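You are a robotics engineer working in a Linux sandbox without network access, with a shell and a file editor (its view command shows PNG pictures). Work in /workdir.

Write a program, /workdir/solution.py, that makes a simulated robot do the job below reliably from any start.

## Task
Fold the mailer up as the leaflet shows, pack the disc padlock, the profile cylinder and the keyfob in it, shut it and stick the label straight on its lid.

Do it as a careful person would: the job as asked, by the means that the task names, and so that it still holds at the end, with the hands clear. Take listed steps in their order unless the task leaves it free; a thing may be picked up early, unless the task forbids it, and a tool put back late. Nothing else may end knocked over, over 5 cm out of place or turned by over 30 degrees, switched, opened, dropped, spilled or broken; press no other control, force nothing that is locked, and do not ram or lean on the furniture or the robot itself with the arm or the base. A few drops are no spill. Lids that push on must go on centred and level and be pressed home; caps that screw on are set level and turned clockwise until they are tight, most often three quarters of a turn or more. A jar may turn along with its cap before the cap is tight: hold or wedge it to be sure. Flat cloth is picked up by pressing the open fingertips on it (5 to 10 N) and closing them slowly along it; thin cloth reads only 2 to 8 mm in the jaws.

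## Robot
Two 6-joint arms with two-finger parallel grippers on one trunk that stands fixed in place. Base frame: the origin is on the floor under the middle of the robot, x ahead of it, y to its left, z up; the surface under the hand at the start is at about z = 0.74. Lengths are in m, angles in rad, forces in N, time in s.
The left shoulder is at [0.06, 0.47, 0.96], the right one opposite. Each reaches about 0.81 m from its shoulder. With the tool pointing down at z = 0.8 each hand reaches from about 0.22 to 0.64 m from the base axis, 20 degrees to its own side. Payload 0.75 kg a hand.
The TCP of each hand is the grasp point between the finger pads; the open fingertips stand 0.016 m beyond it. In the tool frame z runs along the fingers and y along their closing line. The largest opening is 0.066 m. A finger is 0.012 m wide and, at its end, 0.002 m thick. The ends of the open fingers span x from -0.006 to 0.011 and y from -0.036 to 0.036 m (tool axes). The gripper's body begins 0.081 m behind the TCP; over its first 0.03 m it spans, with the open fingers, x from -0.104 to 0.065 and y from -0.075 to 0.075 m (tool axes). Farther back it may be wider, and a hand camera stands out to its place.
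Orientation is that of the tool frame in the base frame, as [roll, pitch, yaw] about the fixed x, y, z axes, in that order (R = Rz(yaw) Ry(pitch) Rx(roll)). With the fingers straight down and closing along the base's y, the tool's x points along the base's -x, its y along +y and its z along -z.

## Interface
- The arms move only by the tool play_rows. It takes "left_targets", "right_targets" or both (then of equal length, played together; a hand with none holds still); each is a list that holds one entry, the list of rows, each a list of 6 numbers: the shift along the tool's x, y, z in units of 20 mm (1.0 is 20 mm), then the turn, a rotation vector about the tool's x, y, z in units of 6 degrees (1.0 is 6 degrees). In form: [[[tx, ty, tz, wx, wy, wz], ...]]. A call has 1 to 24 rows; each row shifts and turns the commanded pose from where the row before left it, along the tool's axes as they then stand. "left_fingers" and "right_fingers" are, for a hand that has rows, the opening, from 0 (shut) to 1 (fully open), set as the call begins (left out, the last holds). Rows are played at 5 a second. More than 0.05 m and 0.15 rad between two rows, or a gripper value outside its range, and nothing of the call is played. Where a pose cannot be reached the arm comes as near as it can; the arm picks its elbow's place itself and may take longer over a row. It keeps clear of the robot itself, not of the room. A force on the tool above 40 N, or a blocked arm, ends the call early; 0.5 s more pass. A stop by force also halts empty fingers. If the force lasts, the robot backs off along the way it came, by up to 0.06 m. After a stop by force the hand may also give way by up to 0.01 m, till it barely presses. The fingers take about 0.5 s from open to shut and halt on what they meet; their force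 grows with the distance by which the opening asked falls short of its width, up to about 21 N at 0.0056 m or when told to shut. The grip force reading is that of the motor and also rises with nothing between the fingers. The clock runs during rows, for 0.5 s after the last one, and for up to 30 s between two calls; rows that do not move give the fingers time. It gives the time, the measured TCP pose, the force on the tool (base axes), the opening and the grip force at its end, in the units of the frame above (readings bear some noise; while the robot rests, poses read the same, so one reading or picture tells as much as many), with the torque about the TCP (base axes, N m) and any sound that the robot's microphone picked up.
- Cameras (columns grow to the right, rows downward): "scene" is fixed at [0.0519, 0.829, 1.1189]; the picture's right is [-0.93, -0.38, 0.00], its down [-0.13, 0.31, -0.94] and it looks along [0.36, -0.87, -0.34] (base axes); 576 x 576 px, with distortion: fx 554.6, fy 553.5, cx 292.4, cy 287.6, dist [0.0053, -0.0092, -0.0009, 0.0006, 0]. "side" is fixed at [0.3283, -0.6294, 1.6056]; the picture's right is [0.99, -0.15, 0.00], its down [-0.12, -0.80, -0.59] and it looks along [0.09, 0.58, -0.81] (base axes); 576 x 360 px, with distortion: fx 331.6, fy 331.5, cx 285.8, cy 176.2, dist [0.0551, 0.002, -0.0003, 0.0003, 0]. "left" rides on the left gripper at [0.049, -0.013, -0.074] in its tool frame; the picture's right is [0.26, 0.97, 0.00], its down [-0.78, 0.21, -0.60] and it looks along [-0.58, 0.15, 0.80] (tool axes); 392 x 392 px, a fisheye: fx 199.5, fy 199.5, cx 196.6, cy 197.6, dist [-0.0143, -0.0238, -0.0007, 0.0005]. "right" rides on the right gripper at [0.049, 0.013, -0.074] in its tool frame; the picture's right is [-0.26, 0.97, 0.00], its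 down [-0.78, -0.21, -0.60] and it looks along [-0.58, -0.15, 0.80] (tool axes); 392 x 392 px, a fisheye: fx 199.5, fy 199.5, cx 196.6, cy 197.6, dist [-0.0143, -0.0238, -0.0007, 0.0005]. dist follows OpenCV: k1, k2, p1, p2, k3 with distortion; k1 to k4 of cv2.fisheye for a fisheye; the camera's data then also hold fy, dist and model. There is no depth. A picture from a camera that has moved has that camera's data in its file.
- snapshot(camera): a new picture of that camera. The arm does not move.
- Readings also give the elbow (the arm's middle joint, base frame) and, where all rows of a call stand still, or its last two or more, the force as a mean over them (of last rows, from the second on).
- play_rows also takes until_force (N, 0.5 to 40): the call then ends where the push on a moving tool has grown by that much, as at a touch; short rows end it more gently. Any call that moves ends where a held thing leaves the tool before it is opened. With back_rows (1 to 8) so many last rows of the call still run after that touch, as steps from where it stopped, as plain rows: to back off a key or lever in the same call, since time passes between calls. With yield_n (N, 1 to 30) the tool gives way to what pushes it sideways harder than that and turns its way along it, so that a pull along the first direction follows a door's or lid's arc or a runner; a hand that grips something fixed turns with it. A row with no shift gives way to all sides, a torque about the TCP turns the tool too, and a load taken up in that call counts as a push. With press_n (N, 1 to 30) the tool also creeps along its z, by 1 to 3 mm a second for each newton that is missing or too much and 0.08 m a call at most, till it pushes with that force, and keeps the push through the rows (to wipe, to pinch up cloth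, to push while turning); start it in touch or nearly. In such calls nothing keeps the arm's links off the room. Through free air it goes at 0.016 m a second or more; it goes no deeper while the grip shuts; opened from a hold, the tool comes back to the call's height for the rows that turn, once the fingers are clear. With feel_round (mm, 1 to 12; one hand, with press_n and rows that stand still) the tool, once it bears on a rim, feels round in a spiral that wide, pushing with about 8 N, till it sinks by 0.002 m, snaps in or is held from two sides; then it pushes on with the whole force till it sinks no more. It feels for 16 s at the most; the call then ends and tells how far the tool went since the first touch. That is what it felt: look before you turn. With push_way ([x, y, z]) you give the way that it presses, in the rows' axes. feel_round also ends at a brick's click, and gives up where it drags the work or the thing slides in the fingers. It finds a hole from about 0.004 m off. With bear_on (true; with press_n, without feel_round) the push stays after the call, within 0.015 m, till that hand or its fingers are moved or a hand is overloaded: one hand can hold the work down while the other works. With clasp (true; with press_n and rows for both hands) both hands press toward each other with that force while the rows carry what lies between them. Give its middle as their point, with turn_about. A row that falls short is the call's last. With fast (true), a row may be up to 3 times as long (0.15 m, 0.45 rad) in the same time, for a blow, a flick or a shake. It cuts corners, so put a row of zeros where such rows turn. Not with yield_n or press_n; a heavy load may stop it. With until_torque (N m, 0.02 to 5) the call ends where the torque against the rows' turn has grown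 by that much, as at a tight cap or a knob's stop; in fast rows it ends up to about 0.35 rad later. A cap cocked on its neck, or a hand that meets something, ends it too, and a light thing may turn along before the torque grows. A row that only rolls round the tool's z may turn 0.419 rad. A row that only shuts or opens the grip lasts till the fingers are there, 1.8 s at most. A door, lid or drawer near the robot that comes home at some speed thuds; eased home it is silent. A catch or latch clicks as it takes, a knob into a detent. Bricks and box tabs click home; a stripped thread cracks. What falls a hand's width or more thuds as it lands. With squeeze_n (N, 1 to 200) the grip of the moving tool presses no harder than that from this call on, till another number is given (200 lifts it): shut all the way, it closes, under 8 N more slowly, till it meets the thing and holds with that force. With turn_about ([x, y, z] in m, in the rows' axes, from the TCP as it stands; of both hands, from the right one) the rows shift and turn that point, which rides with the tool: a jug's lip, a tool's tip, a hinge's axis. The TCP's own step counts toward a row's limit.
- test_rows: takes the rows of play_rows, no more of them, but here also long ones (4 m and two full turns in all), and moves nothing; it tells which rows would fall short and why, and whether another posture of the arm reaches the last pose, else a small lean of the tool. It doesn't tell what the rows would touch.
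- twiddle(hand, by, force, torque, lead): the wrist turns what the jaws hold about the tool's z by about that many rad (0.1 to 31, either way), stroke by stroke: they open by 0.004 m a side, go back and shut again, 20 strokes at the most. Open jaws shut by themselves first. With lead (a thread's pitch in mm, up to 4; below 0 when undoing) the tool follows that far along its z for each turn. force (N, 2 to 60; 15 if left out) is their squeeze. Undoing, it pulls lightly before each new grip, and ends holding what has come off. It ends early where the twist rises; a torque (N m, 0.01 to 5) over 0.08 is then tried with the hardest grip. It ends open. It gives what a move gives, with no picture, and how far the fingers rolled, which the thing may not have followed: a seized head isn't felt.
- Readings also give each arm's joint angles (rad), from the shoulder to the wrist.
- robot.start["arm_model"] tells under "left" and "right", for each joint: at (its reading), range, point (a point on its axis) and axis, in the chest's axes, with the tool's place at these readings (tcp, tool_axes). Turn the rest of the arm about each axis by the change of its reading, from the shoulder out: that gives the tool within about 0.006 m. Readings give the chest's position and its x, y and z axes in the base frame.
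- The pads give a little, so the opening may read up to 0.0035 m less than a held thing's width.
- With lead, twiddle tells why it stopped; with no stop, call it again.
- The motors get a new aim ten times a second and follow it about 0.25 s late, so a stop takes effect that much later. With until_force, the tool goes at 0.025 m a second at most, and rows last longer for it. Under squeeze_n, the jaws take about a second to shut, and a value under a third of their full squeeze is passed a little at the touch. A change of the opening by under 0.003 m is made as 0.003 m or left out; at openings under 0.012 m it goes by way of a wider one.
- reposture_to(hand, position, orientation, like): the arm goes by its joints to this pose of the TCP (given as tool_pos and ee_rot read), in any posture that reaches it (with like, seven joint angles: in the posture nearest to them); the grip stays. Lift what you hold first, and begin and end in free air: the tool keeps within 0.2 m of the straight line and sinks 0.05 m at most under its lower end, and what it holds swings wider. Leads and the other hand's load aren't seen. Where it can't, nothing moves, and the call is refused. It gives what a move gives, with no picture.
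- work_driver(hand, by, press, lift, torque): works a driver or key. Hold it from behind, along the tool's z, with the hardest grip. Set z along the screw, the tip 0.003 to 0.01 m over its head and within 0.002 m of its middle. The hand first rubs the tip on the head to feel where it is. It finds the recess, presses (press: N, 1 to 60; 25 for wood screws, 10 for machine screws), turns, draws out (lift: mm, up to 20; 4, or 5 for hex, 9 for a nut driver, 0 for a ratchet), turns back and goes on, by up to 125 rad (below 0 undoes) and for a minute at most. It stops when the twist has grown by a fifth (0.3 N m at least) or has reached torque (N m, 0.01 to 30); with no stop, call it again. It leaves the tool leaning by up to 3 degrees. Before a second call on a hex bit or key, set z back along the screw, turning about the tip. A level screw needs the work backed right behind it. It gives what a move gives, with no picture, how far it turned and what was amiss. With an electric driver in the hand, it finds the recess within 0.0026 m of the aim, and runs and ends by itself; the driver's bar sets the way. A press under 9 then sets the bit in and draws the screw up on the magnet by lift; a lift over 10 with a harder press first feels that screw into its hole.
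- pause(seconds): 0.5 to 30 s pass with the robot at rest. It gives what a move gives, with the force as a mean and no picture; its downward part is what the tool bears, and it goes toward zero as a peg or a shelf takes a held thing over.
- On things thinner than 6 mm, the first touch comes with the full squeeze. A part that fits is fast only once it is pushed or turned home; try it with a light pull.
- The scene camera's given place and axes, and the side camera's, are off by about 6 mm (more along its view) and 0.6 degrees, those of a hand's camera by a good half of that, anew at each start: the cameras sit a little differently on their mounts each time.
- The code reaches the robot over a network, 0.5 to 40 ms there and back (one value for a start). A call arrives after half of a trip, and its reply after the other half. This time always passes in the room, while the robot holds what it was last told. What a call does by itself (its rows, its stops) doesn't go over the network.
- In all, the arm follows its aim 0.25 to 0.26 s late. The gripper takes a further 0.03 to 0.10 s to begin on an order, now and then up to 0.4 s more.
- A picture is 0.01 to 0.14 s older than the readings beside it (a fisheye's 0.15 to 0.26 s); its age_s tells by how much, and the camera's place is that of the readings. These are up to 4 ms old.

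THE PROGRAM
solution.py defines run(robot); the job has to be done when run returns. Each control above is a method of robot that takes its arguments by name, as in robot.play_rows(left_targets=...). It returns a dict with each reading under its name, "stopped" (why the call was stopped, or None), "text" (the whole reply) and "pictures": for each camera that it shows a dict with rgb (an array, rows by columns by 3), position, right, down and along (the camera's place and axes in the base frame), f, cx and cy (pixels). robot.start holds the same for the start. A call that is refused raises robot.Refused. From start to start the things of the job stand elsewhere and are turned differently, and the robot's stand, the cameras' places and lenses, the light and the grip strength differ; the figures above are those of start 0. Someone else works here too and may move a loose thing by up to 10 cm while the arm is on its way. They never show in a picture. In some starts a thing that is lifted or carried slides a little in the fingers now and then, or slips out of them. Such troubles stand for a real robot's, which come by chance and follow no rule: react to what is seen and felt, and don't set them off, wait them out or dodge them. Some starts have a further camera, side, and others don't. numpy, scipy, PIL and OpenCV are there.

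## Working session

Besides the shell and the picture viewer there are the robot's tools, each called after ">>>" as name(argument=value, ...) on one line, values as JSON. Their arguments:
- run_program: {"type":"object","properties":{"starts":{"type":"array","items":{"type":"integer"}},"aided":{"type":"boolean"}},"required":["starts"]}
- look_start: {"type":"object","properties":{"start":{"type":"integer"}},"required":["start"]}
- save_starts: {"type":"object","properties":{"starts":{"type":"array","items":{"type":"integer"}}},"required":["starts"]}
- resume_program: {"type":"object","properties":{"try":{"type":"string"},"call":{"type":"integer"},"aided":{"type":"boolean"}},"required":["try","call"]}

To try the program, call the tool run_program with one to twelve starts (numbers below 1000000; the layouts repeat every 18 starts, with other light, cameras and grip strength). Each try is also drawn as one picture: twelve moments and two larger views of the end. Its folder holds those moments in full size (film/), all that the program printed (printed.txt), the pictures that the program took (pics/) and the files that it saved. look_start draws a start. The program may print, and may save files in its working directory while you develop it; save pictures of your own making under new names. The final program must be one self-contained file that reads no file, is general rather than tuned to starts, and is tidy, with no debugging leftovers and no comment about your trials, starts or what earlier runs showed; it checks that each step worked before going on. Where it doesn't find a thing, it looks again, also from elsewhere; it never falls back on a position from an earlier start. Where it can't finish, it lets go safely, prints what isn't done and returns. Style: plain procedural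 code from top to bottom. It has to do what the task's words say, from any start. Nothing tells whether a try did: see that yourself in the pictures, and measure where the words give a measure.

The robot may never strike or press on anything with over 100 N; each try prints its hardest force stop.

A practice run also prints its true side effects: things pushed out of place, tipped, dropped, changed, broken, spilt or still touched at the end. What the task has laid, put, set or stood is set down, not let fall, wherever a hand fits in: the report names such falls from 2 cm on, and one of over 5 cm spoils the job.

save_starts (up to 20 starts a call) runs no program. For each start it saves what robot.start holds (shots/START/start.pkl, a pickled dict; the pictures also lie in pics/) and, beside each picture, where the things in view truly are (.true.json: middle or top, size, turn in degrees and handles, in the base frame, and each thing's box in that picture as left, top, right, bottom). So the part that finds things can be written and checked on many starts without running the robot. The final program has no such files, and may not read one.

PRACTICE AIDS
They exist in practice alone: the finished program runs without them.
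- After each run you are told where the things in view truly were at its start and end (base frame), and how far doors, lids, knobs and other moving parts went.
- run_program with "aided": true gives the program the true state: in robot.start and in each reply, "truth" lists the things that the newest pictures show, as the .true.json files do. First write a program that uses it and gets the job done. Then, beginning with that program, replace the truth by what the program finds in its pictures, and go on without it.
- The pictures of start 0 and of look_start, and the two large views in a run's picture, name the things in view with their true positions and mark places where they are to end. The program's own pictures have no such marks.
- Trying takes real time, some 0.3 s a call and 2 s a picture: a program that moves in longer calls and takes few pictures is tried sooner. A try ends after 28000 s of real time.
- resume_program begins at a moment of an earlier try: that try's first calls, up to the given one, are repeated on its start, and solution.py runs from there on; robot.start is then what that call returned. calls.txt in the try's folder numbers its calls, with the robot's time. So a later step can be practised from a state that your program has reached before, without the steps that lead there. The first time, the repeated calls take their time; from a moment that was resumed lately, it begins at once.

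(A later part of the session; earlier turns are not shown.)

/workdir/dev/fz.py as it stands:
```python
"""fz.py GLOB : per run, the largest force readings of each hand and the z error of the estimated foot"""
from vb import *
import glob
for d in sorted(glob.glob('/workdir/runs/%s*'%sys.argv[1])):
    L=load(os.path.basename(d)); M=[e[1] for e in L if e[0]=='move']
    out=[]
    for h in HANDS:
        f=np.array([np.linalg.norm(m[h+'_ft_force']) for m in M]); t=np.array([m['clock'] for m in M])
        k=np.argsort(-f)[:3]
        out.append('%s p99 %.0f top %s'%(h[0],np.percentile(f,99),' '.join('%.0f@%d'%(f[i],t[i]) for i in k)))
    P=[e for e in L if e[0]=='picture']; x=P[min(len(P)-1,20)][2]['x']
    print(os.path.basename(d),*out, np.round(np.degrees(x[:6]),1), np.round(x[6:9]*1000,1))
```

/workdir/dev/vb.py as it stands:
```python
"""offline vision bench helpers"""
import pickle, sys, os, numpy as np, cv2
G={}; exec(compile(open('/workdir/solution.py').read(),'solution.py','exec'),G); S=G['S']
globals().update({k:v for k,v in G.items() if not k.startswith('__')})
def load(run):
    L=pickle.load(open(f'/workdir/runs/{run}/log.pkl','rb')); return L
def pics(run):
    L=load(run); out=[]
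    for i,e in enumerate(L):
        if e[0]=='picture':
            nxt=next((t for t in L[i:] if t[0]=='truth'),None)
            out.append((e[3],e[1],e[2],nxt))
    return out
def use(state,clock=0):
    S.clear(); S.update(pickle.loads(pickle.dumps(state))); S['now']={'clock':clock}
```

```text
truly, at the start (base frame, m): mailer middle [0.292, -0.008, 0.741], turned -63.0 degrees; disc padlock middle [0.585, 0.332, 0.749], turned 41.0 degrees; mailer inside top [0.296, -0.007, 0.743], turned -63.0 degrees; profile cylinder middle [0.442, 0.353, 0.748], turned 134.0 degrees; keyfob middle [0.493, 0.261, 0.748], turned -22.0 degrees; label middle [0.567, -0.322, 0.815], turned -121.0 degrees; mailer back wall middle [0.377, 0.035, 0.741], turned to -0.0 degrees (shut 90.0, open 0.0); mailer right outer wall middle [0.355, -0.13, 0.741], turned to 0.0 degrees (shut 90.0, open 0.0); mailer right back ear middle [0.434, -0.079, 0.741], turned to 0.0 degrees (shut 90.0, open 0.0); mailer right wall top middle [0.372, -0.163, 0.741], turned to 0.0 degrees (shut 90.0, open 0.0); mailer front wall middle [0.208, -0.052, 0.741], turned to 0.0 degrees (shut 90.0, open 0.0); mailer right front ear middle [0.267, -0.165, 0.741], turned to -0.0 degrees (shut 90.0, open 0.0); mailer right inner wall middle [0.388, -0.195, 0.741], turned to 0.0 degrees (shut 90.0, open 0.0); mailer lid middle [0.46, 0.078, 0.741], turned to -0.0 degrees (shut 90.0, open 0.0); mailer right lid wing middle [0.514, -0.026, 0.741], turned to 0.0 degrees (shut 90.0, open 0.0); mailer left lid wing middle [0.407, 0.182, 0.741], turned to 0.0 degrees (shut 90.0, open 0.0)
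truly, at the end (base frame, m): mailer middle [0.384, 0.088, 0.741], turned -86.0 degrees; disc padlock middle [0.384, 0.087, 0.752], turned -87.0 degrees; mailer inside top [0.388, 0.088, 0.743], turned -86.0 degrees; profile cylinder middle [0.387, 0.03, 0.751], turned 4.0 degrees; keyfob middle [0.38, 0.147, 0.751], turned -176.0 degrees; label middle [0.385, 0.068, 0.808], turned -86.0 degrees; mailer left wall top middle [0.378, 0.188, 0.808], turned to 91.8 degrees (shut 90.0, open 0.0); mailer lid middle [0.385, 0.088, 0.806], turned to 91.5 degrees (shut 90.0, open 0.0); mailer left lid wing middle [0.38, 0.178, 0.781], turned to 94.5 degrees (shut 90.0, open 0.0); mailer left inner wall middle [0.378, 0.184, 0.775], turned to 87.6 degrees (shut 90.0, open 0.0); mailer left outer wall middle [0.378, 0.191, 0.775], turned to 89.6 degrees (shut 90.0, open 0.0); mailer left front ear middle [0.344, 0.186, 0.774], turned to 89.5 degrees (shut 90.0, open 0.0); mailer left back ear middle [0.411, 0.19, 0.773], turned to 89.6 degrees (shut 90.0, open 0.0); mailer right wall top middle [0.391, -0.012, 0.808], turned to 92.5 degrees (shut 90.0, open 0.0); mailer back wall middle [0.445, 0.092, 0.775], turned to 90.7 degrees (shut 90.0, open 0.0); mailer front wall middle [0.323, 0.084, 0.775], turned to 89.4 degrees (shut 90.0, open 0.0)
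truly, parts that move: mailer back wall turns from 90 (shut) to 0 (open) degrees: -0 at the start, -0 to 91.1 on the way, 90.7 at the end; mailer right outer wall turns from 90 (shut) to 0 (open) degrees: 0 at the start, -3.4 to 90.4 on the way, 89.6 at the end; mailer right back ear turns from 90 (shut) to 0 (open) degrees: 0 at the start, -14.5 to 163 on the way, 89.6 at the end; mailer right wall top turns from 90 (shut) to 0 (open) degrees: 0 at the start, -0.3 to 98 on the way, 92.5 at the end; mailer front wall turns from 90 (shut) to 0 (open) degrees: 0 at the start, 0 to 92.2 on the way, 89.4 at the end; mailer right front ear turns from 90 (shut) to 0 (open) degrees: -0 at the start, -14.7 to 162.6 on the way, 89.5 at the end; mailer right inner wall turns from 90 (shut) to 0 (open) degrees: 0 at the start, 0 to 110.6 on the way, 86.9 at the end; mailer lid turns from 90 (shut) to 0 (open) degrees: -0 at the start, -11 to 91.5 on the way, 91.5 at the end
time 1421.1 retries []

start 75: the program ran to its end; ended at 1446 s after 1005 calls; force stops 0; side effects: none; picture: runs/099_start75/film.png
truly, at the start (base frame, m): mailer middle [0.271, 0.135, 0.741], turned -105.0 degrees; disc padlock middle [0.439, 0.44, 0.749], turned 42.0 degrees; mailer inside top [0.275, 0.134, 0.743], turned -105.0 degrees; profile cylinder middle [0.481, 0.286, 0.748], turned 109.0 degrees; keyfob middle [0.601, 0.202, 0.748], turned 162.0 degrees; label middle [0.533, -0.281, 0.815], turned -101.0 degrees; mailer right back ear middle [0.33, -0.012, 0.741], turned to 0.0 degrees (shut 90.0, open 0.0); mailer right lid wing middle [0.425, -0.026, 0.741], turned to 0.0 degrees (shut 90.0, open 0.0); mailer left inner wall middle [0.324, 0.339, 0.741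], turned to 0.0 degrees (shut 90.0, open 0.0); mailer right outer wall middle [0.237, 0.003, 0.741], turned to 0.0 degrees (shut 90.0, open 0.0); mailer right wall top middle [0.227, -0.033, 0.741], turned to 0.0 degrees (shut 90.0, open 0.0); mailer left wall top middle [0.315, 0.304, 0.741], turned to 0.0 degrees (shut 90.0, open 0.0); mailer right inner wall middle [0.218, -0.068, 0.741], turned to 0.0 degrees (shut 90.0, open 0.0); mailer back wall middle [0.363, 0.111, 0.741], turned to -0.0 degrees (shut 90.0, open 0.0); mailer left outer wall middle [0.306, 0.268, 0.741], turned to 0.0 degrees (shut 90.0, open 0.0); mailer lid middle [0.454, 0.088, 0.741], turned to -0.0 degrees (shut 90.0, open 0.0)
truly, at the end (base frame, m): mailer middle [0.39, 0.084, 0.741], turned -87.0 degrees; disc padlock middle [0.39, 0.083, 0.752], turned -87.0 degrees; mailer inside top [0.394, 0.084, 0.743], turned -87.0 degrees; profile cylinder middle [0.392, 0.026, 0.751], turned 2.0 degrees; keyfob middle [0.386, 0.143, 0.751], turned -179.0 degrees; label middle [0.392, 0.064, 0.808], turned -88.0 degrees; mailer left wall top middle [0.385, 0.184, 0.808], turned to 91.5 degrees (shut 90.0, open 0.0); mailer lid middle [0.39, 0.084, 0.806], turned to 91.5 degrees (shut 90.0, open 0.0); mailer left lid wing middle [0.387, 0.174, 0.781], turned to 94.5 degrees (shut 90.0, open 0.0); mailer left inner wall middle [0.385, 0.181, 0.775], turned to 87.8 degrees (shut 90.0, open 0.0); mailer left outer wall middle [0.385, 0.188, 0.775], turned to 89.6 degrees (shut 90.0, open 0.0); mailer left front ear middle [0.351, 0.183, 0.774], turned to 89.5 degrees (shut 90.0, open 0.0); mailer left back ear middle [0.419, 0.186, 0.773], turned to 89.6 degrees (shut 90.0, open 0.0); mailer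 right wall top middle [0.394, -0.016, 0.808], turned to 93.9 degrees (shut 90.0, open 0.0); mailer back wall middle [0.451, 0.087, 0.775], turned to 90.7 degrees (shut 90.0, open 0.0); mailer front wall middle [0.328, 0.082, 0.775], turned to 89.4 degrees (shut 90.0, open 0.0)
truly, parts that move: mailer right back ear turns from 90 (shut) to 0 (open) degrees: 0 at the start, -18 to 165.4 on the way, 89.6 at the end; mailer right lid wing turns from 90 (shut) to 0 (open) degrees: 0 at the start, 0 to 162.7 on the way, 97 at the end; mailer left inner wall turns from 90 (shut) to 0 (open) degrees: 0 at the start, 0 to 110.7 on the way, 87.8 at the end; mailer right outer wall turns from 90 (shut) to 0 (open) degrees: 0 at the start, -4.4 to 90.4 on the way, 89.6 at the end; mailer right wall top turns from 90 (shut) to 0 (open) degrees: 0 at the start, -0.1 to 98.1 on the way, 93.9 at the end; mailer left wall top turns from 90 (shut) to 0 (open) degrees: 0 at the start, 0 to 98 on the way, 91.5 at the end; mailer right inner wall turns from 90 (shut) to 0 (open) degrees: 0 at the start, 0 to 105.8 on the way, 85.5 at the end; mailer back wall turns from 90 (shut) to 0 (open) degrees: -0 at the start, -0 to 91.1 on the way, 90.7 at the end
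time 1445.7 retries []

start 76: the program ran to its end; ended at 1423 s after 993 calls; force stops 0; side effects: none; picture: runs/099_start76/film.png
truly, at the start (base frame, m): mailer middle [0.271, 0.143, 0.741], turned -100.0 degrees; disc padlock middle [0.397, 0.33, 0.749], turned 36.0 degrees; mailer inside top [0.275, 0.142, 0.743], turned -100.0 degrees; profile cylinder middle [0.435, 0.478, 0.748], turned 145.0 degrees; keyfob middle [0.555, 0.42, 0.748], turned 130.0 degrees; label middle [0.465, -0.291, 0.815], turned -71.0 degrees; mailer right outer wall middle [0.247, 0.008, 0.741], turned to 0.0 degrees (shut 90.0, open 0.0); mailer right back ear middle [0.34, 0.001, 0.741], turned to 0.0 degrees (shut 90.0, open 0.0); mailer right wall top middle [0.24, -0.028, 0.741], turned to 0.0 degrees (shut 90.0, open 0.0); mailer back wall middle [0.365, 0.126, 0.741], turned to -0.0 degrees (shut 90.0, open 0.0); mailer right inner wall middle [0.234, -0.064, 0.741], turned to 0.0 degrees (shut 90.0, open 0.0); mailer right front ear middle [0.156, 0.034, 0.741], turned to -0.0 degrees (shut 90.0, open 0.0); mailer front wall middle [0.178, 0.16, 0.741], turned to 0.0 degrees (shut 90.0, open 0.0); mailer right lid wing middle [0.436, -0.006, 0.741], turned to 0.0 degrees (shut 90.0, open 0.0); mailer lid middle [0.456, 0.11, 0.741], turned to -0.0 degrees (shut 90.0, open 0.0); mailer left back ear middle [0.386, 0.252, 0.741], turned to 0.0 degrees (shut 90.0, open 0.0)
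truly, at the end (base frame, m): mailer middle [0.368, 0.084, 0.741], turned -92.0 degrees; disc padlock middle [0.367, 0.084, 0.752], turned -92.0 degrees; mailer inside top [0.372, 0.084, 0.743], turned -92.0 degrees; profile cylinder middle [0.366, 0.027, 0.751], turned -2.0 degrees; label middle [0.366, 0.063, 0.808], turned -92.0 degrees; mailer left wall top middle [0.371, 0.184, 0.808], turned to 93.7 degrees (shut 90.0, open 0.0); mailer lid middle [0.369, 0.084, 0.806], turned to 91.3 degrees (shut 90.0, open 0.0); mailer left lid wing middle [0.372, 0.173, 0.781], turned to 96.3 degrees (shut 90.0, open 0.0); mailer left inner wall middle [0.371, 0.18, 0.775], turned to 85.7 degrees (shut 90.0, open 0.0); mailer left outer wall middle [0.372, 0.187, 0.775], turned to 89.6 degrees (shut 90.0, open 0.0); mailer left front ear middle [0.337, 0.185, 0.774], turned to 89.5 degrees (shut 90.0, open 0.0); mailer left back ear middle [0.405, 0.183, 0.773], turned to 89.6 degrees (shut 90.0, open 0.0); mailer right wall top middle [0.366, -0.016, 0.808], turned to 93.6 degrees (shut 90.0, open 0.0); mailer back wall middle [0.429, 0.082, 0.775], turned to 90.9 degrees (shut 90.0, open 0.0); mailer front wall middle [0.307, 0.086, 0.775], turned to 89.4 degrees (shut 90.0, open 0.0); mailer tuck flap middle [0.31, 0.086, 0.774], turned to 88.3 degrees (shut 90.0, open 0.0)
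truly, parts that move: mailer right outer wall turns from 90 (shut) to 0 (open) degrees: 0 at the start, -1.8 to 90.4 on the way, 89.6 at the end; mailer right back ear turns from 90 (shut) to 0 (open) degrees: 0 at the start, -16.3 to 163 on the way, 89.6 at the end; mailer right wall top turns from 90 (shut) to 0 (open) degrees: 0 at the start, -0.3 to 98.8 on the way, 93.6 at the end; mailer back wall turns from 90 (shut) to 0 (open) degrees: -0 at the start, -0 to 91.1 on the way, 90.9 at the end; mailer right inner wall turns from 90 (shut) to 0 (open) degrees: 0 at the start, 0 to 110.2 on the way, 85.7 at the end; mailer right front ear turns from 90 (shut) to 0 (open) degrees: -0 at the start, -18.9 to 164.2 on the way, 89.6 at the end; mailer front wall turns from 90 (shut) to 0 (open) degrees: 0 at the start, 0 to 91.4 on the way, 89.4 at the end; mailer right lid wing turns from 90 (shut) to 0 (open) degrees: 0 at the start, 0 to 161 on the way, 94.5 at the end
time 1423.3 retries ['place']

start 77: the program ran to its end; ended at 1405 s after 964 calls; force stops 0; side effects: none; picture: runs/099_start77/film.png
truly, at the start (base frame, m): mailer middle [0.329, 0.079, 0.741], turned -78.0 degrees; disc padlock middle [0.541, 0.305, 0.749], turned 28.0 degrees; mailer inside top [0.333, 0.08, 0.743], turned -78.0 degrees; profile cylinder middle [0.515, 0.435, 0.748], turned -168.0 degrees; keyfob middle [0.647, 0.292, 0.748], turned 92.0 degrees; label middle [0.461, -0.342, 0.815], turned -90.0 degrees; mailer left lid wing middle [0.489, 0.234, 0.741], turned to 0.0 degrees (shut 90.0, open 0.0); mailer left back ear middle [0.394, 0.224, 0.741], turned to 0.0 degrees (shut 90.0, open 0.0); mailer left inner wall middle [0.285, 0.285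, 0.741], turned to 0.0 degrees (shut 90.0, open 0.0); mailer left wall top middle [0.292, 0.249, 0.741], turned to 0.0 degrees (shut 90.0, open 0.0); mailer left outer wall middle [0.3, 0.213, 0.741], turned to 0.0 degrees (shut 90.0, open 0.0); mailer right front ear middle [0.264, -0.065, 0.741], turned to -0.0 degrees (shut 90.0, open 0.0); mailer front wall middle [0.236, 0.059, 0.741], turned to 0.0 degrees (shut 90.0, open 0.0); mailer right outer wall middle [0.358, -0.055, 0.741], turned to 0.0 degrees (shut 90.0, open 0.0); mailer right wall top middle [0.366, -0.091, 0.741], turned to 0.0 degrees (shut 90.0, open 0.0); mailer lid middle [0.513, 0.119, 0.741], turned to -0.0 degrees (shut 90.0, open 0.0)
truly, at the end (base frame, m): mailer middle [0.387, 0.087, 0.741], turned -85.0 degrees; disc padlock middle [0.389, 0.084, 0.752], turned -82.0 degrees; mailer inside top [0.391, 0.087, 0.743], turned -85.0 degrees; profile cylinder middle [0.39, 0.028, 0.751], turned 4.0 degrees; keyfob middle [0.384, 0.143, 0.751], turned 3.0 degrees; label middle [0.388, 0.064, 0.808], turned -85.0 degrees; mailer left wall top middle [0.379, 0.186, 0.808], turned to 92.5 degrees (shut 90.0, open 0.0); mailer lid middle [0.388, 0.087, 0.806], turned to 91.5 degrees (shut 90.0, open 0.0); mailer left lid wing middle [0.381, 0.175, 0.781], turned to 97.5 degrees (shut 90.0, open 0.0); mailer left inner wall middle [0.379, 0.183, 0.775], turned to 86.8 degrees (shut 90.0, open 0.0); mailer left outer wall middle [0.378, 0.19, 0.775], turned to 89.6 degrees (shut 90.0, open 0.0); mailer left front ear middle [0.345, 0.184, 0.774], turned to 89.5 degrees (shut 90.0, open 0.0); mailer left back ear middle [0.412, 0.189, 0.773], turned to 89.6 degrees (shut 90.0, open 0.0); mailer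 right wall top middle [0.395, -0.013, 0.808], turned to 93.7 degrees (shut 90.0, open 0.0); mailer back wall middle [0.448, 0.092, 0.775], turned to 90.7 degrees (shut 90.0, open 0.0); mailer front wall middle [0.325, 0.081, 0.775], turned to 89.4 degrees (shut 90.0, open 0.0)
truly, parts that move: mailer left lid wing turns from 90 (shut) to 0 (open) degrees: 0 at the start, -26.6 to 163.6 on the way, 97.5 at the end; mailer left back ear turns from 90 (shut) to 0 (open) degrees: 0 at the start, -17.5 to 163.9 on the way, 89.6 at the end; mailer left inner wall turns from 90 (shut) to 0 (open) degrees: 0 at the start, 0 to 110.2 on the way, 86.8 at the end; mailer left wall top turns from 90 (shut) to 0 (open) degrees: 0 at the start, -0.1 to 98.7 on the way, 92.5 at the end; mailer left outer wall turns from 90 (shut) to 0 (open) degrees: 0 at the start, -0.1 to 90.4 on the way, 89.6 at the end; mailer right front ear turns from 90 (shut) to 0 (open) degrees: -0 at the start, -13.8 to 163.6 on the way, 89.5 at the end; mailer front wall turns from 90 (shut) to 0 (open) degrees: 0 at the start, 0 to 92.2 on the way, 89.4 at the end; mailer right outer wall turns from 90 (shut) to 0 (open) degrees: 0 at the start, -4 to 90.4 on the way, 89.6 at the end
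time 1405.1 retries []

start 78: the program ran to its end; ended at 1437 s after 977 calls; force stops 0; side effects: none; picture: runs/099_start78/film.png
truly, at the start (base frame, m): mailer middle [0.272, -0.008, 0.741], turned -106.0 degrees; disc padlock middle [0.369, 0.318, 0.749], turned -1.0 degrees; mailer inside top [0.276, -0.009, 0.743], turned -106.0 degrees; profile cylinder middle [0.604, 0.251, 0.748], turned -83.0 degrees; keyfob middle [0.487, 0.142, 0.748], turned -140.0 degrees; label middle [0.529, -0.336, 0.815], turned -102.0 degrees; mailer left inner wall middle [0.331, 0.193, 0.741], turned to 0.0 degrees (shut 90.0, open 0.0); mailer left wall top middle [0.321, 0.159, 0.741], turned to 0.0 degrees (shut 90.0, open 0.0); mailer left back ear middle [0.398, 0.088, 0.741], turned to 0.0 degrees (shut 90.0, open 0.0); mailer left outer wall middle [0.31, 0.123, 0.741], turned to 0.0 degrees (shut 90.0, open 0.0); mailer left lid wing middle [0.486, 0.051, 0.741], turned to 0.0 degrees (shut 90.0, open 0.0); mailer left front ear middle [0.218, 0.14, 0.741], turned to -0.0 degrees (shut 90.0, open 0.0); mailer back wall middle [0.363, -0.035, 0.741], turned to -0.0 degrees (shut 90.0, open 0.0); mailer right outer wall middle [0.233, -0.14, 0.741], turned to 0.0 degrees (shut 90.0, open 0.0); mailer right back ear middle [0.326, -0.157, 0.741], turned to 0.0 degrees (shut 90.0, open 0.0); mailer front wall middle [0.181, 0.018, 0.741], turned to 0.0 degrees (shut 90.0, open 0.0)
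truly, at the end (base frame, m): mailer middle [0.406, 0.088, 0.741], turned -88.0 degrees; disc padlock middle [0.407, 0.087, 0.752], turned -87.0 degrees; mailer inside top [0.41, 0.089, 0.743], turned -88.0 degrees; profile cylinder middle [0.406, 0.031, 0.751], turned -178.0 degrees; keyfob middle [0.403, 0.146, 0.751], turned 1.0 degrees; label middle [0.408, 0.066, 0.808], turned -88.0 degrees; mailer left wall top middle [0.402, 0.189, 0.808], turned to 91.3 degrees (shut 90.0, open 0.0); mailer lid middle [0.407, 0.088, 0.806], turned to 91.5 degrees (shut 90.0, open 0.0); mailer left lid wing middle [0.403, 0.179, 0.781], turned to 93.2 degrees (shut 90.0, open 0.0); mailer left inner wall middle [0.402, 0.185, 0.775], turned to 88.1 degrees (shut 90.0, open 0.0); mailer left outer wall middle [0.401, 0.192, 0.775], turned to 89.6 degrees (shut 90.0, open 0.0); mailer left front ear middle [0.367, 0.187, 0.774], turned to 89.5 degrees (shut 90.0, open 0.0); mailer left back ear middle [0.435, 0.19, 0.773], turned to 89.6 degrees (shut 90.0, open 0.0); mailer right wall top middle [0.41, -0.012, 0.808], turned to 91.4 degrees (shut 90.0, open 0.0); mailer back wall middle [0.467, 0.091, 0.775], turned to 90.7 degrees (shut 90.0, open 0.0); mailer front wall middle [0.344, 0.086, 0.775], turned to 89.4 degrees (shut 90.0, open 0.0)
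truly, parts that move: mailer left inner wall turns from 90 (shut) to 0 (open) degrees: 0 at the start, 0 to 110.5 on the way, 88.1 at the end; mailer left wall top turns from 90 (shut) to 0 (open) degrees: 0 at the start, 0 to 98.7 on the way, 91.3 at the end; mailer left back ear turns from 90 (shut) to 0 (open) degrees: 0 at the start, -7.6 to 161.5 on the way, 89.6 at the end; mailer left outer wall turns from 90 (shut) to 0 (open) degrees: 0 at the start, 0 to 90.4 on the way, 89.6 at the end; mailer left lid wing turns from 90 (shut) to 0 (open) degrees: 0 at the start, -26.4 to 159.6 on the way, 93.2 at the end; mailer left front ear turns from 90 (shut) to 0 (open) degrees: -0 at the start, -39.9 to 161.8 on the way, 89.5 at the end; mailer back wall turns from 90 (shut) to 0 (open) degrees: -0 at the start, -0 to 91.1 on the way, 90.7 at the end; mailer right outer wall turns from 90 (shut) to 0 (open) degrees: 0 at the start, -2.4 to 90.4 on the way, 89.6 at the end
time 1436.7 retries []

start 79: the program ran to its end; ended at 1466 s after 1004 calls; force stops 0; side effects: none; picture: runs/099_start79/film.png
truly, at the start (base frame, m): mailer middle [0.292, -0.007, 0.741], turned -54.0 degrees; disc padlock middle [0.281, 0.342, 0.749], turned 102.0 degrees; mailer inside top [0.296, -0.005, 0.743], turned -54.0 degrees; profile cylinder middle [0.417, 0.289, 0.748], turned 34.0 degrees; keyfob middle [0.591, 0.244, 0.748], turned 98.0 degrees; label middle [0.43, -0.369, 0.815], turned -93.0 degrees; mailer right outer wall middle [0.373, -0.118, 0.741], turned to 0.0 degrees (shut 90.0, open 0.0); mailer right back ear middle [0.443, -0.055, 0.741], turned to 0.0 degrees (shut 90.0, open 0.0); mailer back wall middle [0.369, 0.049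, 0.741], turned to -0.0 degrees (shut 90.0, open 0.0); mailer right wall top middle [0.395, -0.148, 0.741], turned to 0.0 degrees (shut 90.0, open 0.0); mailer right front ear middle [0.292, -0.166, 0.741], turned to -0.0 degrees (shut 90.0, open 0.0); mailer front wall middle [0.216, -0.063, 0.741], turned to 0.0 degrees (shut 90.0, open 0.0); mailer right inner wall middle [0.416, -0.177, 0.741], turned to 0.0 degrees (shut 90.0, open 0.0); mailer right lid wing middle [0.514, 0.01, 0.741], turned to 0.0 degrees (shut 90.0, open 0.0); mailer lid middle [0.444, 0.104, 0.741], turned to -0.0 degrees (shut 90.0, open 0.0); mailer left outer wall middle [0.211, 0.103, 0.741], turned to 0.0 degrees (shut 90.0, open 0.0)
truly, at the end (base frame, m): mailer middle [0.4, 0.094, 0.741], turned -83.0 degrees; disc padlock middle [0.403, 0.097, 0.752], turned -83.0 degrees; mailer inside top [0.404, 0.095, 0.743], turned -83.0 degrees; profile cylinder middle [0.411, 0.039, 0.751], turned -172.0 degrees; keyfob middle [0.395, 0.156, 0.751], turned 5.0 degrees; label middle [0.399, 0.074, 0.808], turned -83.0 degrees; mailer left wall top middle [0.388, 0.194, 0.808], turned to 90.7 degrees (shut 90.0, open 0.0); mailer lid middle [0.401, 0.094, 0.806], turned to 91.5 degrees (shut 90.0, open 0.0); mailer left lid wing middle [0.391, 0.183, 0.781], turned to 97.4 degrees (shut 90.0, open 0.0); mailer left inner wall middle [0.389, 0.19, 0.775], turned to 88.7 degrees (shut 90.0, open 0.0); mailer left outer wall middle [0.388, 0.197, 0.775], turned to 89.6 degrees (shut 90.0, open 0.0); mailer left front ear middle [0.354, 0.19, 0.774], turned to 89.5 degrees (shut 90.0, open 0.0); mailer left back ear middle [0.422, 0.198, 0.773], turned to 89.6 degrees (shut 90.0, open 0.0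); mailer right wall top middle [0.412, -0.005, 0.808], turned to 93.6 degrees (shut 90.0, open 0.0); mailer back wall middle [0.461, 0.102, 0.775], turned to 90.7 degrees (shut 90.0, open 0.0); mailer front wall middle [0.339, 0.087, 0.775], turned to 89.4 degrees (shut 90.0, open 0.0)
truly, parts that move: mailer right outer wall turns from 90 (shut) to 0 (open) degrees: 0 at the start, -1.5 to 90.4 on the way, 89.6 at the end; mailer right back ear turns from 90 (shut) to 0 (open) degrees: 0 at the start, -18.3 to 160.3 on the way, 89.6 at the end; mailer back wall turns from 90 (shut) to 0 (open) degrees: -0 at the start, -0 to 91.1 on the way, 90.7 at the end; mailer right wall top turns from 90 (shut) to 0 (open) degrees: 0 at the start, -0.4 to 98.1 on the way, 93.6 at the end; mailer right front ear turns from 90 (shut) to 0 (open) degrees: -0 at the start, -10.1 to 167.4 on the way, 89.5 at the end; mailer front wall turns from 90 (shut) to 0 (open) degrees: 0 at the start, 0 to 92.2 on the way, 89.4 at the end; mailer right inner wall turns from 90 (shut) to 0 (open) degrees: 0 at the start, 0 to 110.8 on the way, 85.7 at the end; mailer right lid wing turns from 90 (shut) to 0 (open) degrees: 0 at the start, 0 to 165.5 on the way, 98.5 at the end
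time 1466.0 retries []

start 80: the program ran to its end; ended at 1430 s after 987 calls; force stops 0; side effects: none; picture: runs/099_start80/film.png
truly, at the start (base frame, m): mailer middle [0.304, -0.038, 0.741], turned -94.0 degrees; disc padlock middle [0.332, 0.377, 0.749], turned 69.0 degrees; mailer inside top [0.308, -0.039, 0.743], turned -94.0 degrees; profile cylinder middle [0.631, 0.297, 0.748], turned -52.0 degrees; keyfob middle [0.565, 0.172, 0.748], turned 8.0 degrees; label middle [0.455, -0.367, 0.815], turned -82.0 degrees; mailer left inner wall middle [0.318, 0.171, 0.741], turned to 0.0 degrees (shut 90.0, open 0.0); mailer left wall top middle [0.315, 0.135, 0.741], turned to 0.0 degrees (shut 90.0, open 0.0); mailer front wall middle [0.209, -0.032, 0.741], turned to 0.0 degrees (shut 90.0, open 0.0); mailer right outer wall middle [0.295, -0.175, 0.741], turned to 0.0 degrees (shut 90.0, open 0.0); mailer left outer wall middle [0.313, 0.098, 0.741], turned to 0.0 degrees (shut 90.0, open 0.0); mailer right front ear middle [0.202, -0.159, 0.741], turned to -0.0 degrees (shut 90.0, open 0.0); mailer left back ear middle [0.406, 0.083, 0.741], turned to 0.0 degrees (shut 90.0, open 0.0); mailer back wall middle [0.399, -0.044, 0.741], turned to -0.0 degrees (shut 90.0, open 0.0); mailer right wall top middle [0.293, -0.212, 0.741], turned to 0.0 degrees (shut 90.0, open 0.0); mailer right back ear middle [0.389, -0.172, 0.741], turned to 0.0 degrees (shut 90.0, open 0.0)
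truly, at the end (base frame, m): mailer middle [0.403, 0.084, 0.741], turned -88.0 degrees; disc padlock middle [0.406, 0.083, 0.752], turned -87.0 degrees; mailer inside top [0.407, 0.084, 0.743], turned -88.0 degrees; profile cylinder middle [0.406, 0.026, 0.751], turned -178.0 degrees; keyfob middle [0.403, 0.142, 0.751], turned -179.0 degrees; label middle [0.402, 0.064, 0.808], turned -88.0 degrees; mailer left wall top middle [0.4, 0.184, 0.808], turned to 90.6 degrees (shut 90.0, open 0.0); mailer lid middle [0.404, 0.084, 0.806], turned to 91.5 degrees (shut 90.0, open 0.0); mailer left lid wing middle [0.402, 0.174, 0.781], turned to 95.9 degrees (shut 90.0, open 0.0); mailer left inner wall middle [0.4, 0.181, 0.775], turned to 88.8 degrees (shut 90.0, open 0.0); mailer left outer wall middle [0.4, 0.188, 0.775], turned to 89.6 degrees (shut 90.0, open 0.0); mailer left back ear middle [0.434, 0.185, 0.773], turned to 89.6 degrees (shut 90.0, open 0.0); mailer right wall top middle [0.406, -0.016, 0.808], turned to 93.6 degrees (shut 90.0, open 0.0); mailer left front ear middle [0.366, 0.183, 0.774], turned to 89.5 degrees (shut 90.0, open 0.0); mailer back wall middle [0.464, 0.086, 0.775], turned to 90.7 degrees (shut 90.0, open 0.0); mailer front wall middle [0.341, 0.082, 0.775], turned to 89.4 degrees (shut 90.0, open 0.0)
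truly, parts that move: mailer left inner wall turns from 90 (shut) to 0 (open) degrees: 0 at the start, 0 to 110.8 on the way, 88.8 at the end; mailer left wall top turns from 90 (shut) to 0 (open) degrees: 0 at the start, 0 to 98 on the way, 90.6 at the end; mailer front wall turns from 90 (shut) to 0 (open) degrees: 0 at the start, 0 to 92.2 on the way, 89.4 at the end; mailer right outer wall turns from 90 (shut) to 0 (open) degrees: 0 at the start, -2.4 to 90.4 on the way, 89.6 at the end; mailer left outer wall turns from 90 (shut) to 0 (open) degrees: 0 at the start, -0.1 to 90.5 on the way, 89.6 at the end; mailer right front ear turns from 90 (shut) to 0 (open) degrees: -0 at the start, -14.6 to 163.9 on the way, 89.5 at the end; mailer left back ear turns from 90 (shut) to 0 (open) degrees: 0 at the start, -5.9 to 163.1 on the way, 89.6 at the end; mailer back wall turns from 90 (shut) to 0 (open) degrees: -0 at the start, -0 to 91.1 on the way, 90.7 at the end
time 1430.1 retries []

start 81: the program ran to its end; ended at 1447 s after 993 calls; force stops 0; side effects: none; picture: runs/099_start81/film.png
truly, at the start (base frame, m): mailer middle [0.303, 0.05, 0.741], turned -79.0 degrees; disc padlock middle [0.36, 0.398, 0.749], turned 43.0 degrees; mailer inside top [0.307, 0.05, 0.743], turned -79.0 degrees; profile cylinder middle [0.461, 0.341, 0.748], turned 2.0 degrees; keyfob middle [0.56, 0.303, 0.748], turned -168.0 degrees; label middle [0.467, -0.316, 0.815], turned -57.0 degrees; mailer right outer wall middle [0.329, -0.085, 0.741], turned to 0.0 degrees (shut 90.0, open 0.0); mailer right front ear middle [0.235, -0.093, 0.741], turned to -0.0 degrees (shut 90.0, open 0.0); mailer front wall middle [0.21, 0.032, 0.741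], turned to 0.0 degrees (shut 90.0, open 0.0); mailer right wall top middle [0.336, -0.121, 0.741], turned to 0.0 degrees (shut 90.0, open 0.0); mailer right back ear middle [0.419, -0.058, 0.741], turned to 0.0 degrees (shut 90.0, open 0.0); mailer right inner wall middle [0.343, -0.157, 0.741], turned to 0.0 degrees (shut 90.0, open 0.0); mailer back wall middle [0.397, 0.067, 0.741], turned to -0.0 degrees (shut 90.0, open 0.0); mailer left back ear middle [0.371, 0.192, 0.741], turned to 0.0 degrees (shut 90.0, open 0.0); mailer left lid wing middle [0.467, 0.2, 0.741], turned to 0.0 degrees (shut 90.0, open 0.0); mailer left inner wall middle [0.264, 0.256, 0.741], turned to 0.0 degrees (shut 90.0, open 0.0)
truly, at the end (base frame, m): mailer middle [0.381, 0.077, 0.741], turned -88.0 degrees; disc padlock middle [0.382, 0.075, 0.752], turned -89.0 degrees; mailer inside top [0.385, 0.077, 0.743], turned -88.0 degrees; profile cylinder middle [0.382, 0.017, 0.751], turned -176.0 degrees; keyfob middle [0.378, 0.134, 0.751], turned 2.0 degrees; label middle [0.382, 0.055, 0.808], turned -88.0 degrees; mailer left wall top middle [0.377, 0.177, 0.808], turned to 91.2 degrees (shut 90.0, open 0.0); mailer lid middle [0.382, 0.077, 0.806], turned to 91.5 degrees (shut 90.0, open 0.0); mailer left lid wing middle [0.379, 0.166, 0.781], turned to 95.7 degrees (shut 90.0, open 0.0); mailer left inner wall middle [0.377, 0.173, 0.775], turned to 88.2 degrees (shut 90.0, open 0.0); mailer left outer wall middle [0.377, 0.18, 0.775], turned to 89.6 degrees (shut 90.0, open 0.0); mailer left front ear middle [0.343, 0.176, 0.774], turned to 89.5 degrees (shut 90.0, open 0.0); mailer left back ear middle [0.411, 0.178, 0.773], turned to 89.6 degrees (shut 90.0, open 0.0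); mailer right wall top middle [0.385, -0.023, 0.808], turned to 92.7 degrees (shut 90.0, open 0.0); mailer back wall middle [0.442, 0.079, 0.775], turned to 90.7 degrees (shut 90.0, open 0.0); mailer front wall middle [0.319, 0.075, 0.775], turned to 89.4 degrees (shut 90.0, open 0.0)
truly, parts that move: mailer right outer wall turns from 90 (shut) to 0 (open) degrees: 0 at the start, -1.7 to 90.4 on the way, 89.6 at the end; mailer right front ear turns from 90 (shut) to 0 (open) degrees: -0 at the start, -20.1 to 162.5 on the way, 89.5 at the end; mailer front wall turns from 90 (shut) to 0 (open) degrees: 0 at the start, 0 to 92.2 on the way, 89.4 at the end; mailer right wall top turns from 90 (shut) to 0 (open) degrees: 0 at the start, -0.1 to 99.1 on the way, 92.7 at the end; mailer right back ear turns from 90 (shut) to 0 (open) degrees: 0 at the start, -14 to 162.1 on the way, 89.6 at the end; mailer right inner wall turns from 90 (shut) to 0 (open) degrees: 0 at the start, 0 to 110.9 on the way, 86.7 at the end; mailer back wall turns from 90 (shut) to 0 (open) degrees: -0 at the start, -0 to 91.1 on the way, 90.7 at the end; mailer left back ear turns from 90 (shut) to 0 (open) degrees: 0 at the start, -14 to 162.9 on the way, 89.6 at the end
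time 1446.8 retries []

start 82: the program ran to its end; ended at 1439 s after 998 calls; force stops 0; side effects: none; picture: runs/099_start82/film.png
truly, at the start (base frame, m): mailer middle [0.297, 0.062, 0.741], turned -124.0 degrees; disc padlock middle [0.463, 0.391, 0.749], turned -151.0 degrees; mailer inside top [0.301, 0.06, 0.743], turned -124.0 degrees; profile cylinder middle [0.631, 0.399, 0.748], turned 115.0 degrees; keyfob middle [0.503, 0.298, 0.748], turned -157.0 degrees; label middle [0.473, -0.328, 0.815], turned -83.0 degrees; mailer left inner wall middle [0.415, 0.236, 0.741], turned to 0.0 degrees (shut 90.0, open 0.0); mailer left wall top middle [0.395, 0.206, 0.741], turned to 0.0 degrees (shut 90.0, open 0.0); mailer left front ear middle [0.291, 0.22, 0.741], turned to -0.0 degrees (shut 90.0, open 0.0); mailer left outer wall middle [0.374, 0.175, 0.741], turned to 0.0 degrees (shut 90.0, open 0.0); mailer left back ear middle [0.446, 0.115, 0.741], turned to 0.0 degrees (shut 90.0, open 0.0); mailer right back ear middle [0.303, -0.096, 0.741], turned to 0.0 degrees (shut 90.0, open 0.0); mailer right outer wall middle [0.22, -0.052, 0.741], turned to 0.0 degrees (shut 90.0, open 0.0); mailer right wall top middle [0.2, -0.082, 0.741], turned to 0.0 degrees (shut 90.0, open 0.0); mailer back wall middle [0.376, 0.008, 0.741], turned to -0.0 degrees (shut 90.0, open 0.0); mailer right inner wall middle [0.179, -0.112, 0.741], turned to 0.0 degrees (shut 90.0, open 0.0)
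truly, at the end (base frame, m): mailer middle [0.407, 0.089, 0.741], turned -89.0 degrees; disc padlock middle [0.405, 0.089, 0.752], turned 91.0 degrees; mailer inside top [0.411, 0.089, 0.743], turned -89.0 degrees; profile cylinder middle [0.406, 0.032, 0.751], turned 0.0 degrees; keyfob middle [0.407, 0.147, 0.751], turned 0.0 degrees; label middle [0.406, 0.066, 0.808], turned -90.0 degrees; mailer left wall top middle [0.405, 0.189, 0.808], turned to 92.0 degrees (shut 90.0, open 0.0); mailer lid middle [0.407, 0.089, 0.806], turned to 91.5 degrees (shut 90.0, open 0.0); mailer left lid wing middle [0.406, 0.178, 0.781], turned to 96.2 degrees (shut 90.0, open 0.0); mailer left inner wall middle [0.405, 0.185, 0.775], turned to 87.4 degrees (shut 90.0, open 0.0); mailer left outer wall middle [0.404, 0.192, 0.775], turned to 89.6 degrees (shut 90.0, open 0.0); mailer left front ear middle [0.37, 0.188, 0.774], turned to 89.5 degrees (shut 90.0, open 0.0); mailer left back ear middle [0.438, 0.19, 0.773], turned to 89.6 degrees (shut 90.0, open 0.0); mailer right wall top middle [0.409, -0.011, 0.808], turned to 93.7 degrees (shut 90.0, open 0.0); mailer back wall middle [0.468, 0.09, 0.775], turned to 90.8 degrees (shut 90.0, open 0.0); mailer front wall middle [0.345, 0.088, 0.775], turned to 89.4 degrees (shut 90.0, open 0.0)
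truly, parts that move: mailer left inner wall turns from 90 (shut) to 0 (open) degrees: 0 at the start, 0 to 111 on the way, 87.4 at the end; mailer left wall top turns from 90 (shut) to 0 (open) degrees: 0 at the start, -0.1 to 98.1 on the way, 92 at the end; mailer left front ear turns from 90 (shut) to 0 (open) degrees: -0 at the start, -42.7 to 170.7 on the way, 89.5 at the end; mailer left outer wall turns from 90 (shut) to 0 (open) degrees: 0 at the start, -0.1 to 90.7 on the way, 89.6 at the end; mailer left back ear turns from 90 (shut) to 0 (open) degrees: 0 at the start, -17.8 to 163.5 on the way, 89.6 at the end; mailer right back ear turns from 90 (shut) to 0 (open) degrees: 0 at the start, -17.8 to 163.7 on the way, 89.6 at the end; mailer right outer wall turns from 90 (shut) to 0 (open) degrees: 0 at the start, -7.1 to 90.4 on the way, 89.6 at the end; mailer right wall top turns from 90 (shut) to 0 (open) degrees: 0 at the start, -0.2 to 98.8 on the way, 93.7 at the end
time 1439.0 retries []
```

```bash
cd /workdir; grep -h "packed\|pick" runs/099_start76/notes.txt | cut -c1-160; cd dev; python3 fz.py 099 | cut -c1-100; for d in ../runs/099_*; do echo $(basename $d) $(grep -c ' ! ' $d/notes.txt) $(grep ' ! ' $d/notes.txt | cut -c1-110 | tr '\n' '|'); done
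```

```text
   74 pick disc padlock 0.75 [0.4   0.331 2.164] [0.4   0.331 2.199] 8
  994 pick profile cylinder 0.74 [0.439 0.481 2.513] [0.438 0.481 2.548] 8
 1028 pick profile cylinder 0.75 [0.496 0.503 2.478] [0.497 0.506 2.478] 8
 1050 packed profile cylinder 0.74 [  3. -60.   0.]
 1058 pick keyfob 0.9 [0.558 0.422 2.269] [0.558 0.422 2.269] 8
 1079 packed keyfob 0.82 [ 2. 57.  0.]
 1088 pick disc padlock 0.86 [0.32 0.52 0.  ] [0.319 0.52  3.142] 8
 1111 packed disc padlock 0.75 [ 1. -4.  0.]
099_start71 l p99 23 top 28@304 24@863 24@863 r p99 23 top 24@329 24@748 24@994 [ 1.7  0.2 -0.1 -4.8
099_start72 l p99 24 top 26@184 24@415 24@404 r p99 24 top 26@351 25@341 25@342 [ 0.   0.   0.2 -0.8
099_start73 l p99 26 top 27@386 27@385 27@384 r p99 22 top 27@998 25@485 24@216 [ 0.6  0.2  0.2 -2.5
099_start74 l p99 26 top 27@400 26@411 26@423 r p99 23 top 26@241 25@239 25@234 [-0.4 -0.  -0.2  1.2
099_start75 l p99 24 top 25@451 25@428 25@437 r p99 23 top 25@530 25@269 25@261 [ 0.2 -0.1 -0.   0.2
099_start76 l p99 27 top 35@772 28@375 28@357 r p99 24 top 26@190 25@198 25@195 [ 0.1 -0.   0.1 -0.2
099_start77 l p99 24 top 25@851 25@379 25@402 r p99 24 top 25@323 25@326 25@333 [-0.4 -0.2  0.3  0.3
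099_start78 l p99 22 top 23@890 23@887 23@889 r p99 24 top 25@155 25@349 25@348 [-0.2 -0.1  0.3  0. 
099_start79 l p99 26 top 29@828 27@422 27@428 r p99 26 top 28@373 27@253 26@372 [ 0.1  0.2  0.1 -1.9
099_start80 l p99 23 top 24@418 23@395 23@406 r p99 25 top 29@236 28@238 27@231 [ 0.5  0.1  0.4 -4.6
099_start81 l p99 23 top 26@400 25@399 25@401 r p99 25 top 27@232 26@349 26@344 [-0.4 -0.2 -0.1  2. 
099_start82 l p99 25 top 26@384 26@378 25@377 r p99 25 top 26@320 26@322 26@329 [ 0.2 -0.   0.2 -0.7
099_start71 1 1267 ! 1267.5 stopped in row 1 (left hand): the held thing left the tool; the commanded pose is now the me|
099_start72 0
099_start73 2 1254 ! 1254.0 stopped in row 1 (left hand): the held thing left the tool; the commanded pose is now the me| 1267 ! 1267.2 stopped in row 1 (left hand): the held thing left the tool; the commanded pose is now the me|
099_start74 0
099_start75 0
099_start76 3 1269 ! 1269.8 None ["right hand out of reach, approached as far as the arm can: row 2 (row 2: the arm woul| 1285 ! 1285.0 stopped in row 1 (left hand): the held thing left the tool; the commanded pose is now the me| 1370 ! 1370.7 None ["right hand out of reach, approached as far as the arm can: row 3 (row 3: the arm woul|
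099_start77 0
099_start78 2 1291 ! 1291.8 stopped in row 2 (left hand): the held thing left the tool; the commanded pose is now the me| 1295 ! 1295.2 stopped in row 1 (left hand): the held thing left the tool; the commanded pose is now the me|
099_start79 0
099_start80 1 1271 ! 1271.0 stopped in row 2 (left hand): the held thing left the tool; the commanded pose is now the me|
099_start81 2 1286 ! 1286.0 None ["right hand out of reach, approached as far as the arm can: row 3 (row 3: the arm woul| 1286 ! 1286.7 None ["right hand out of reach, approached as far as the arm can: row 1 (row 1: the arm woul|
099_start82 2 1075 ! 1075.5 stopped in row 3 (left hand): the held thing left the tool; the commanded pose is now the me| 1297 ! 1297.8 stopped in row 1 (left hand): the held thing left the tool; the commanded pose is now the me|
```

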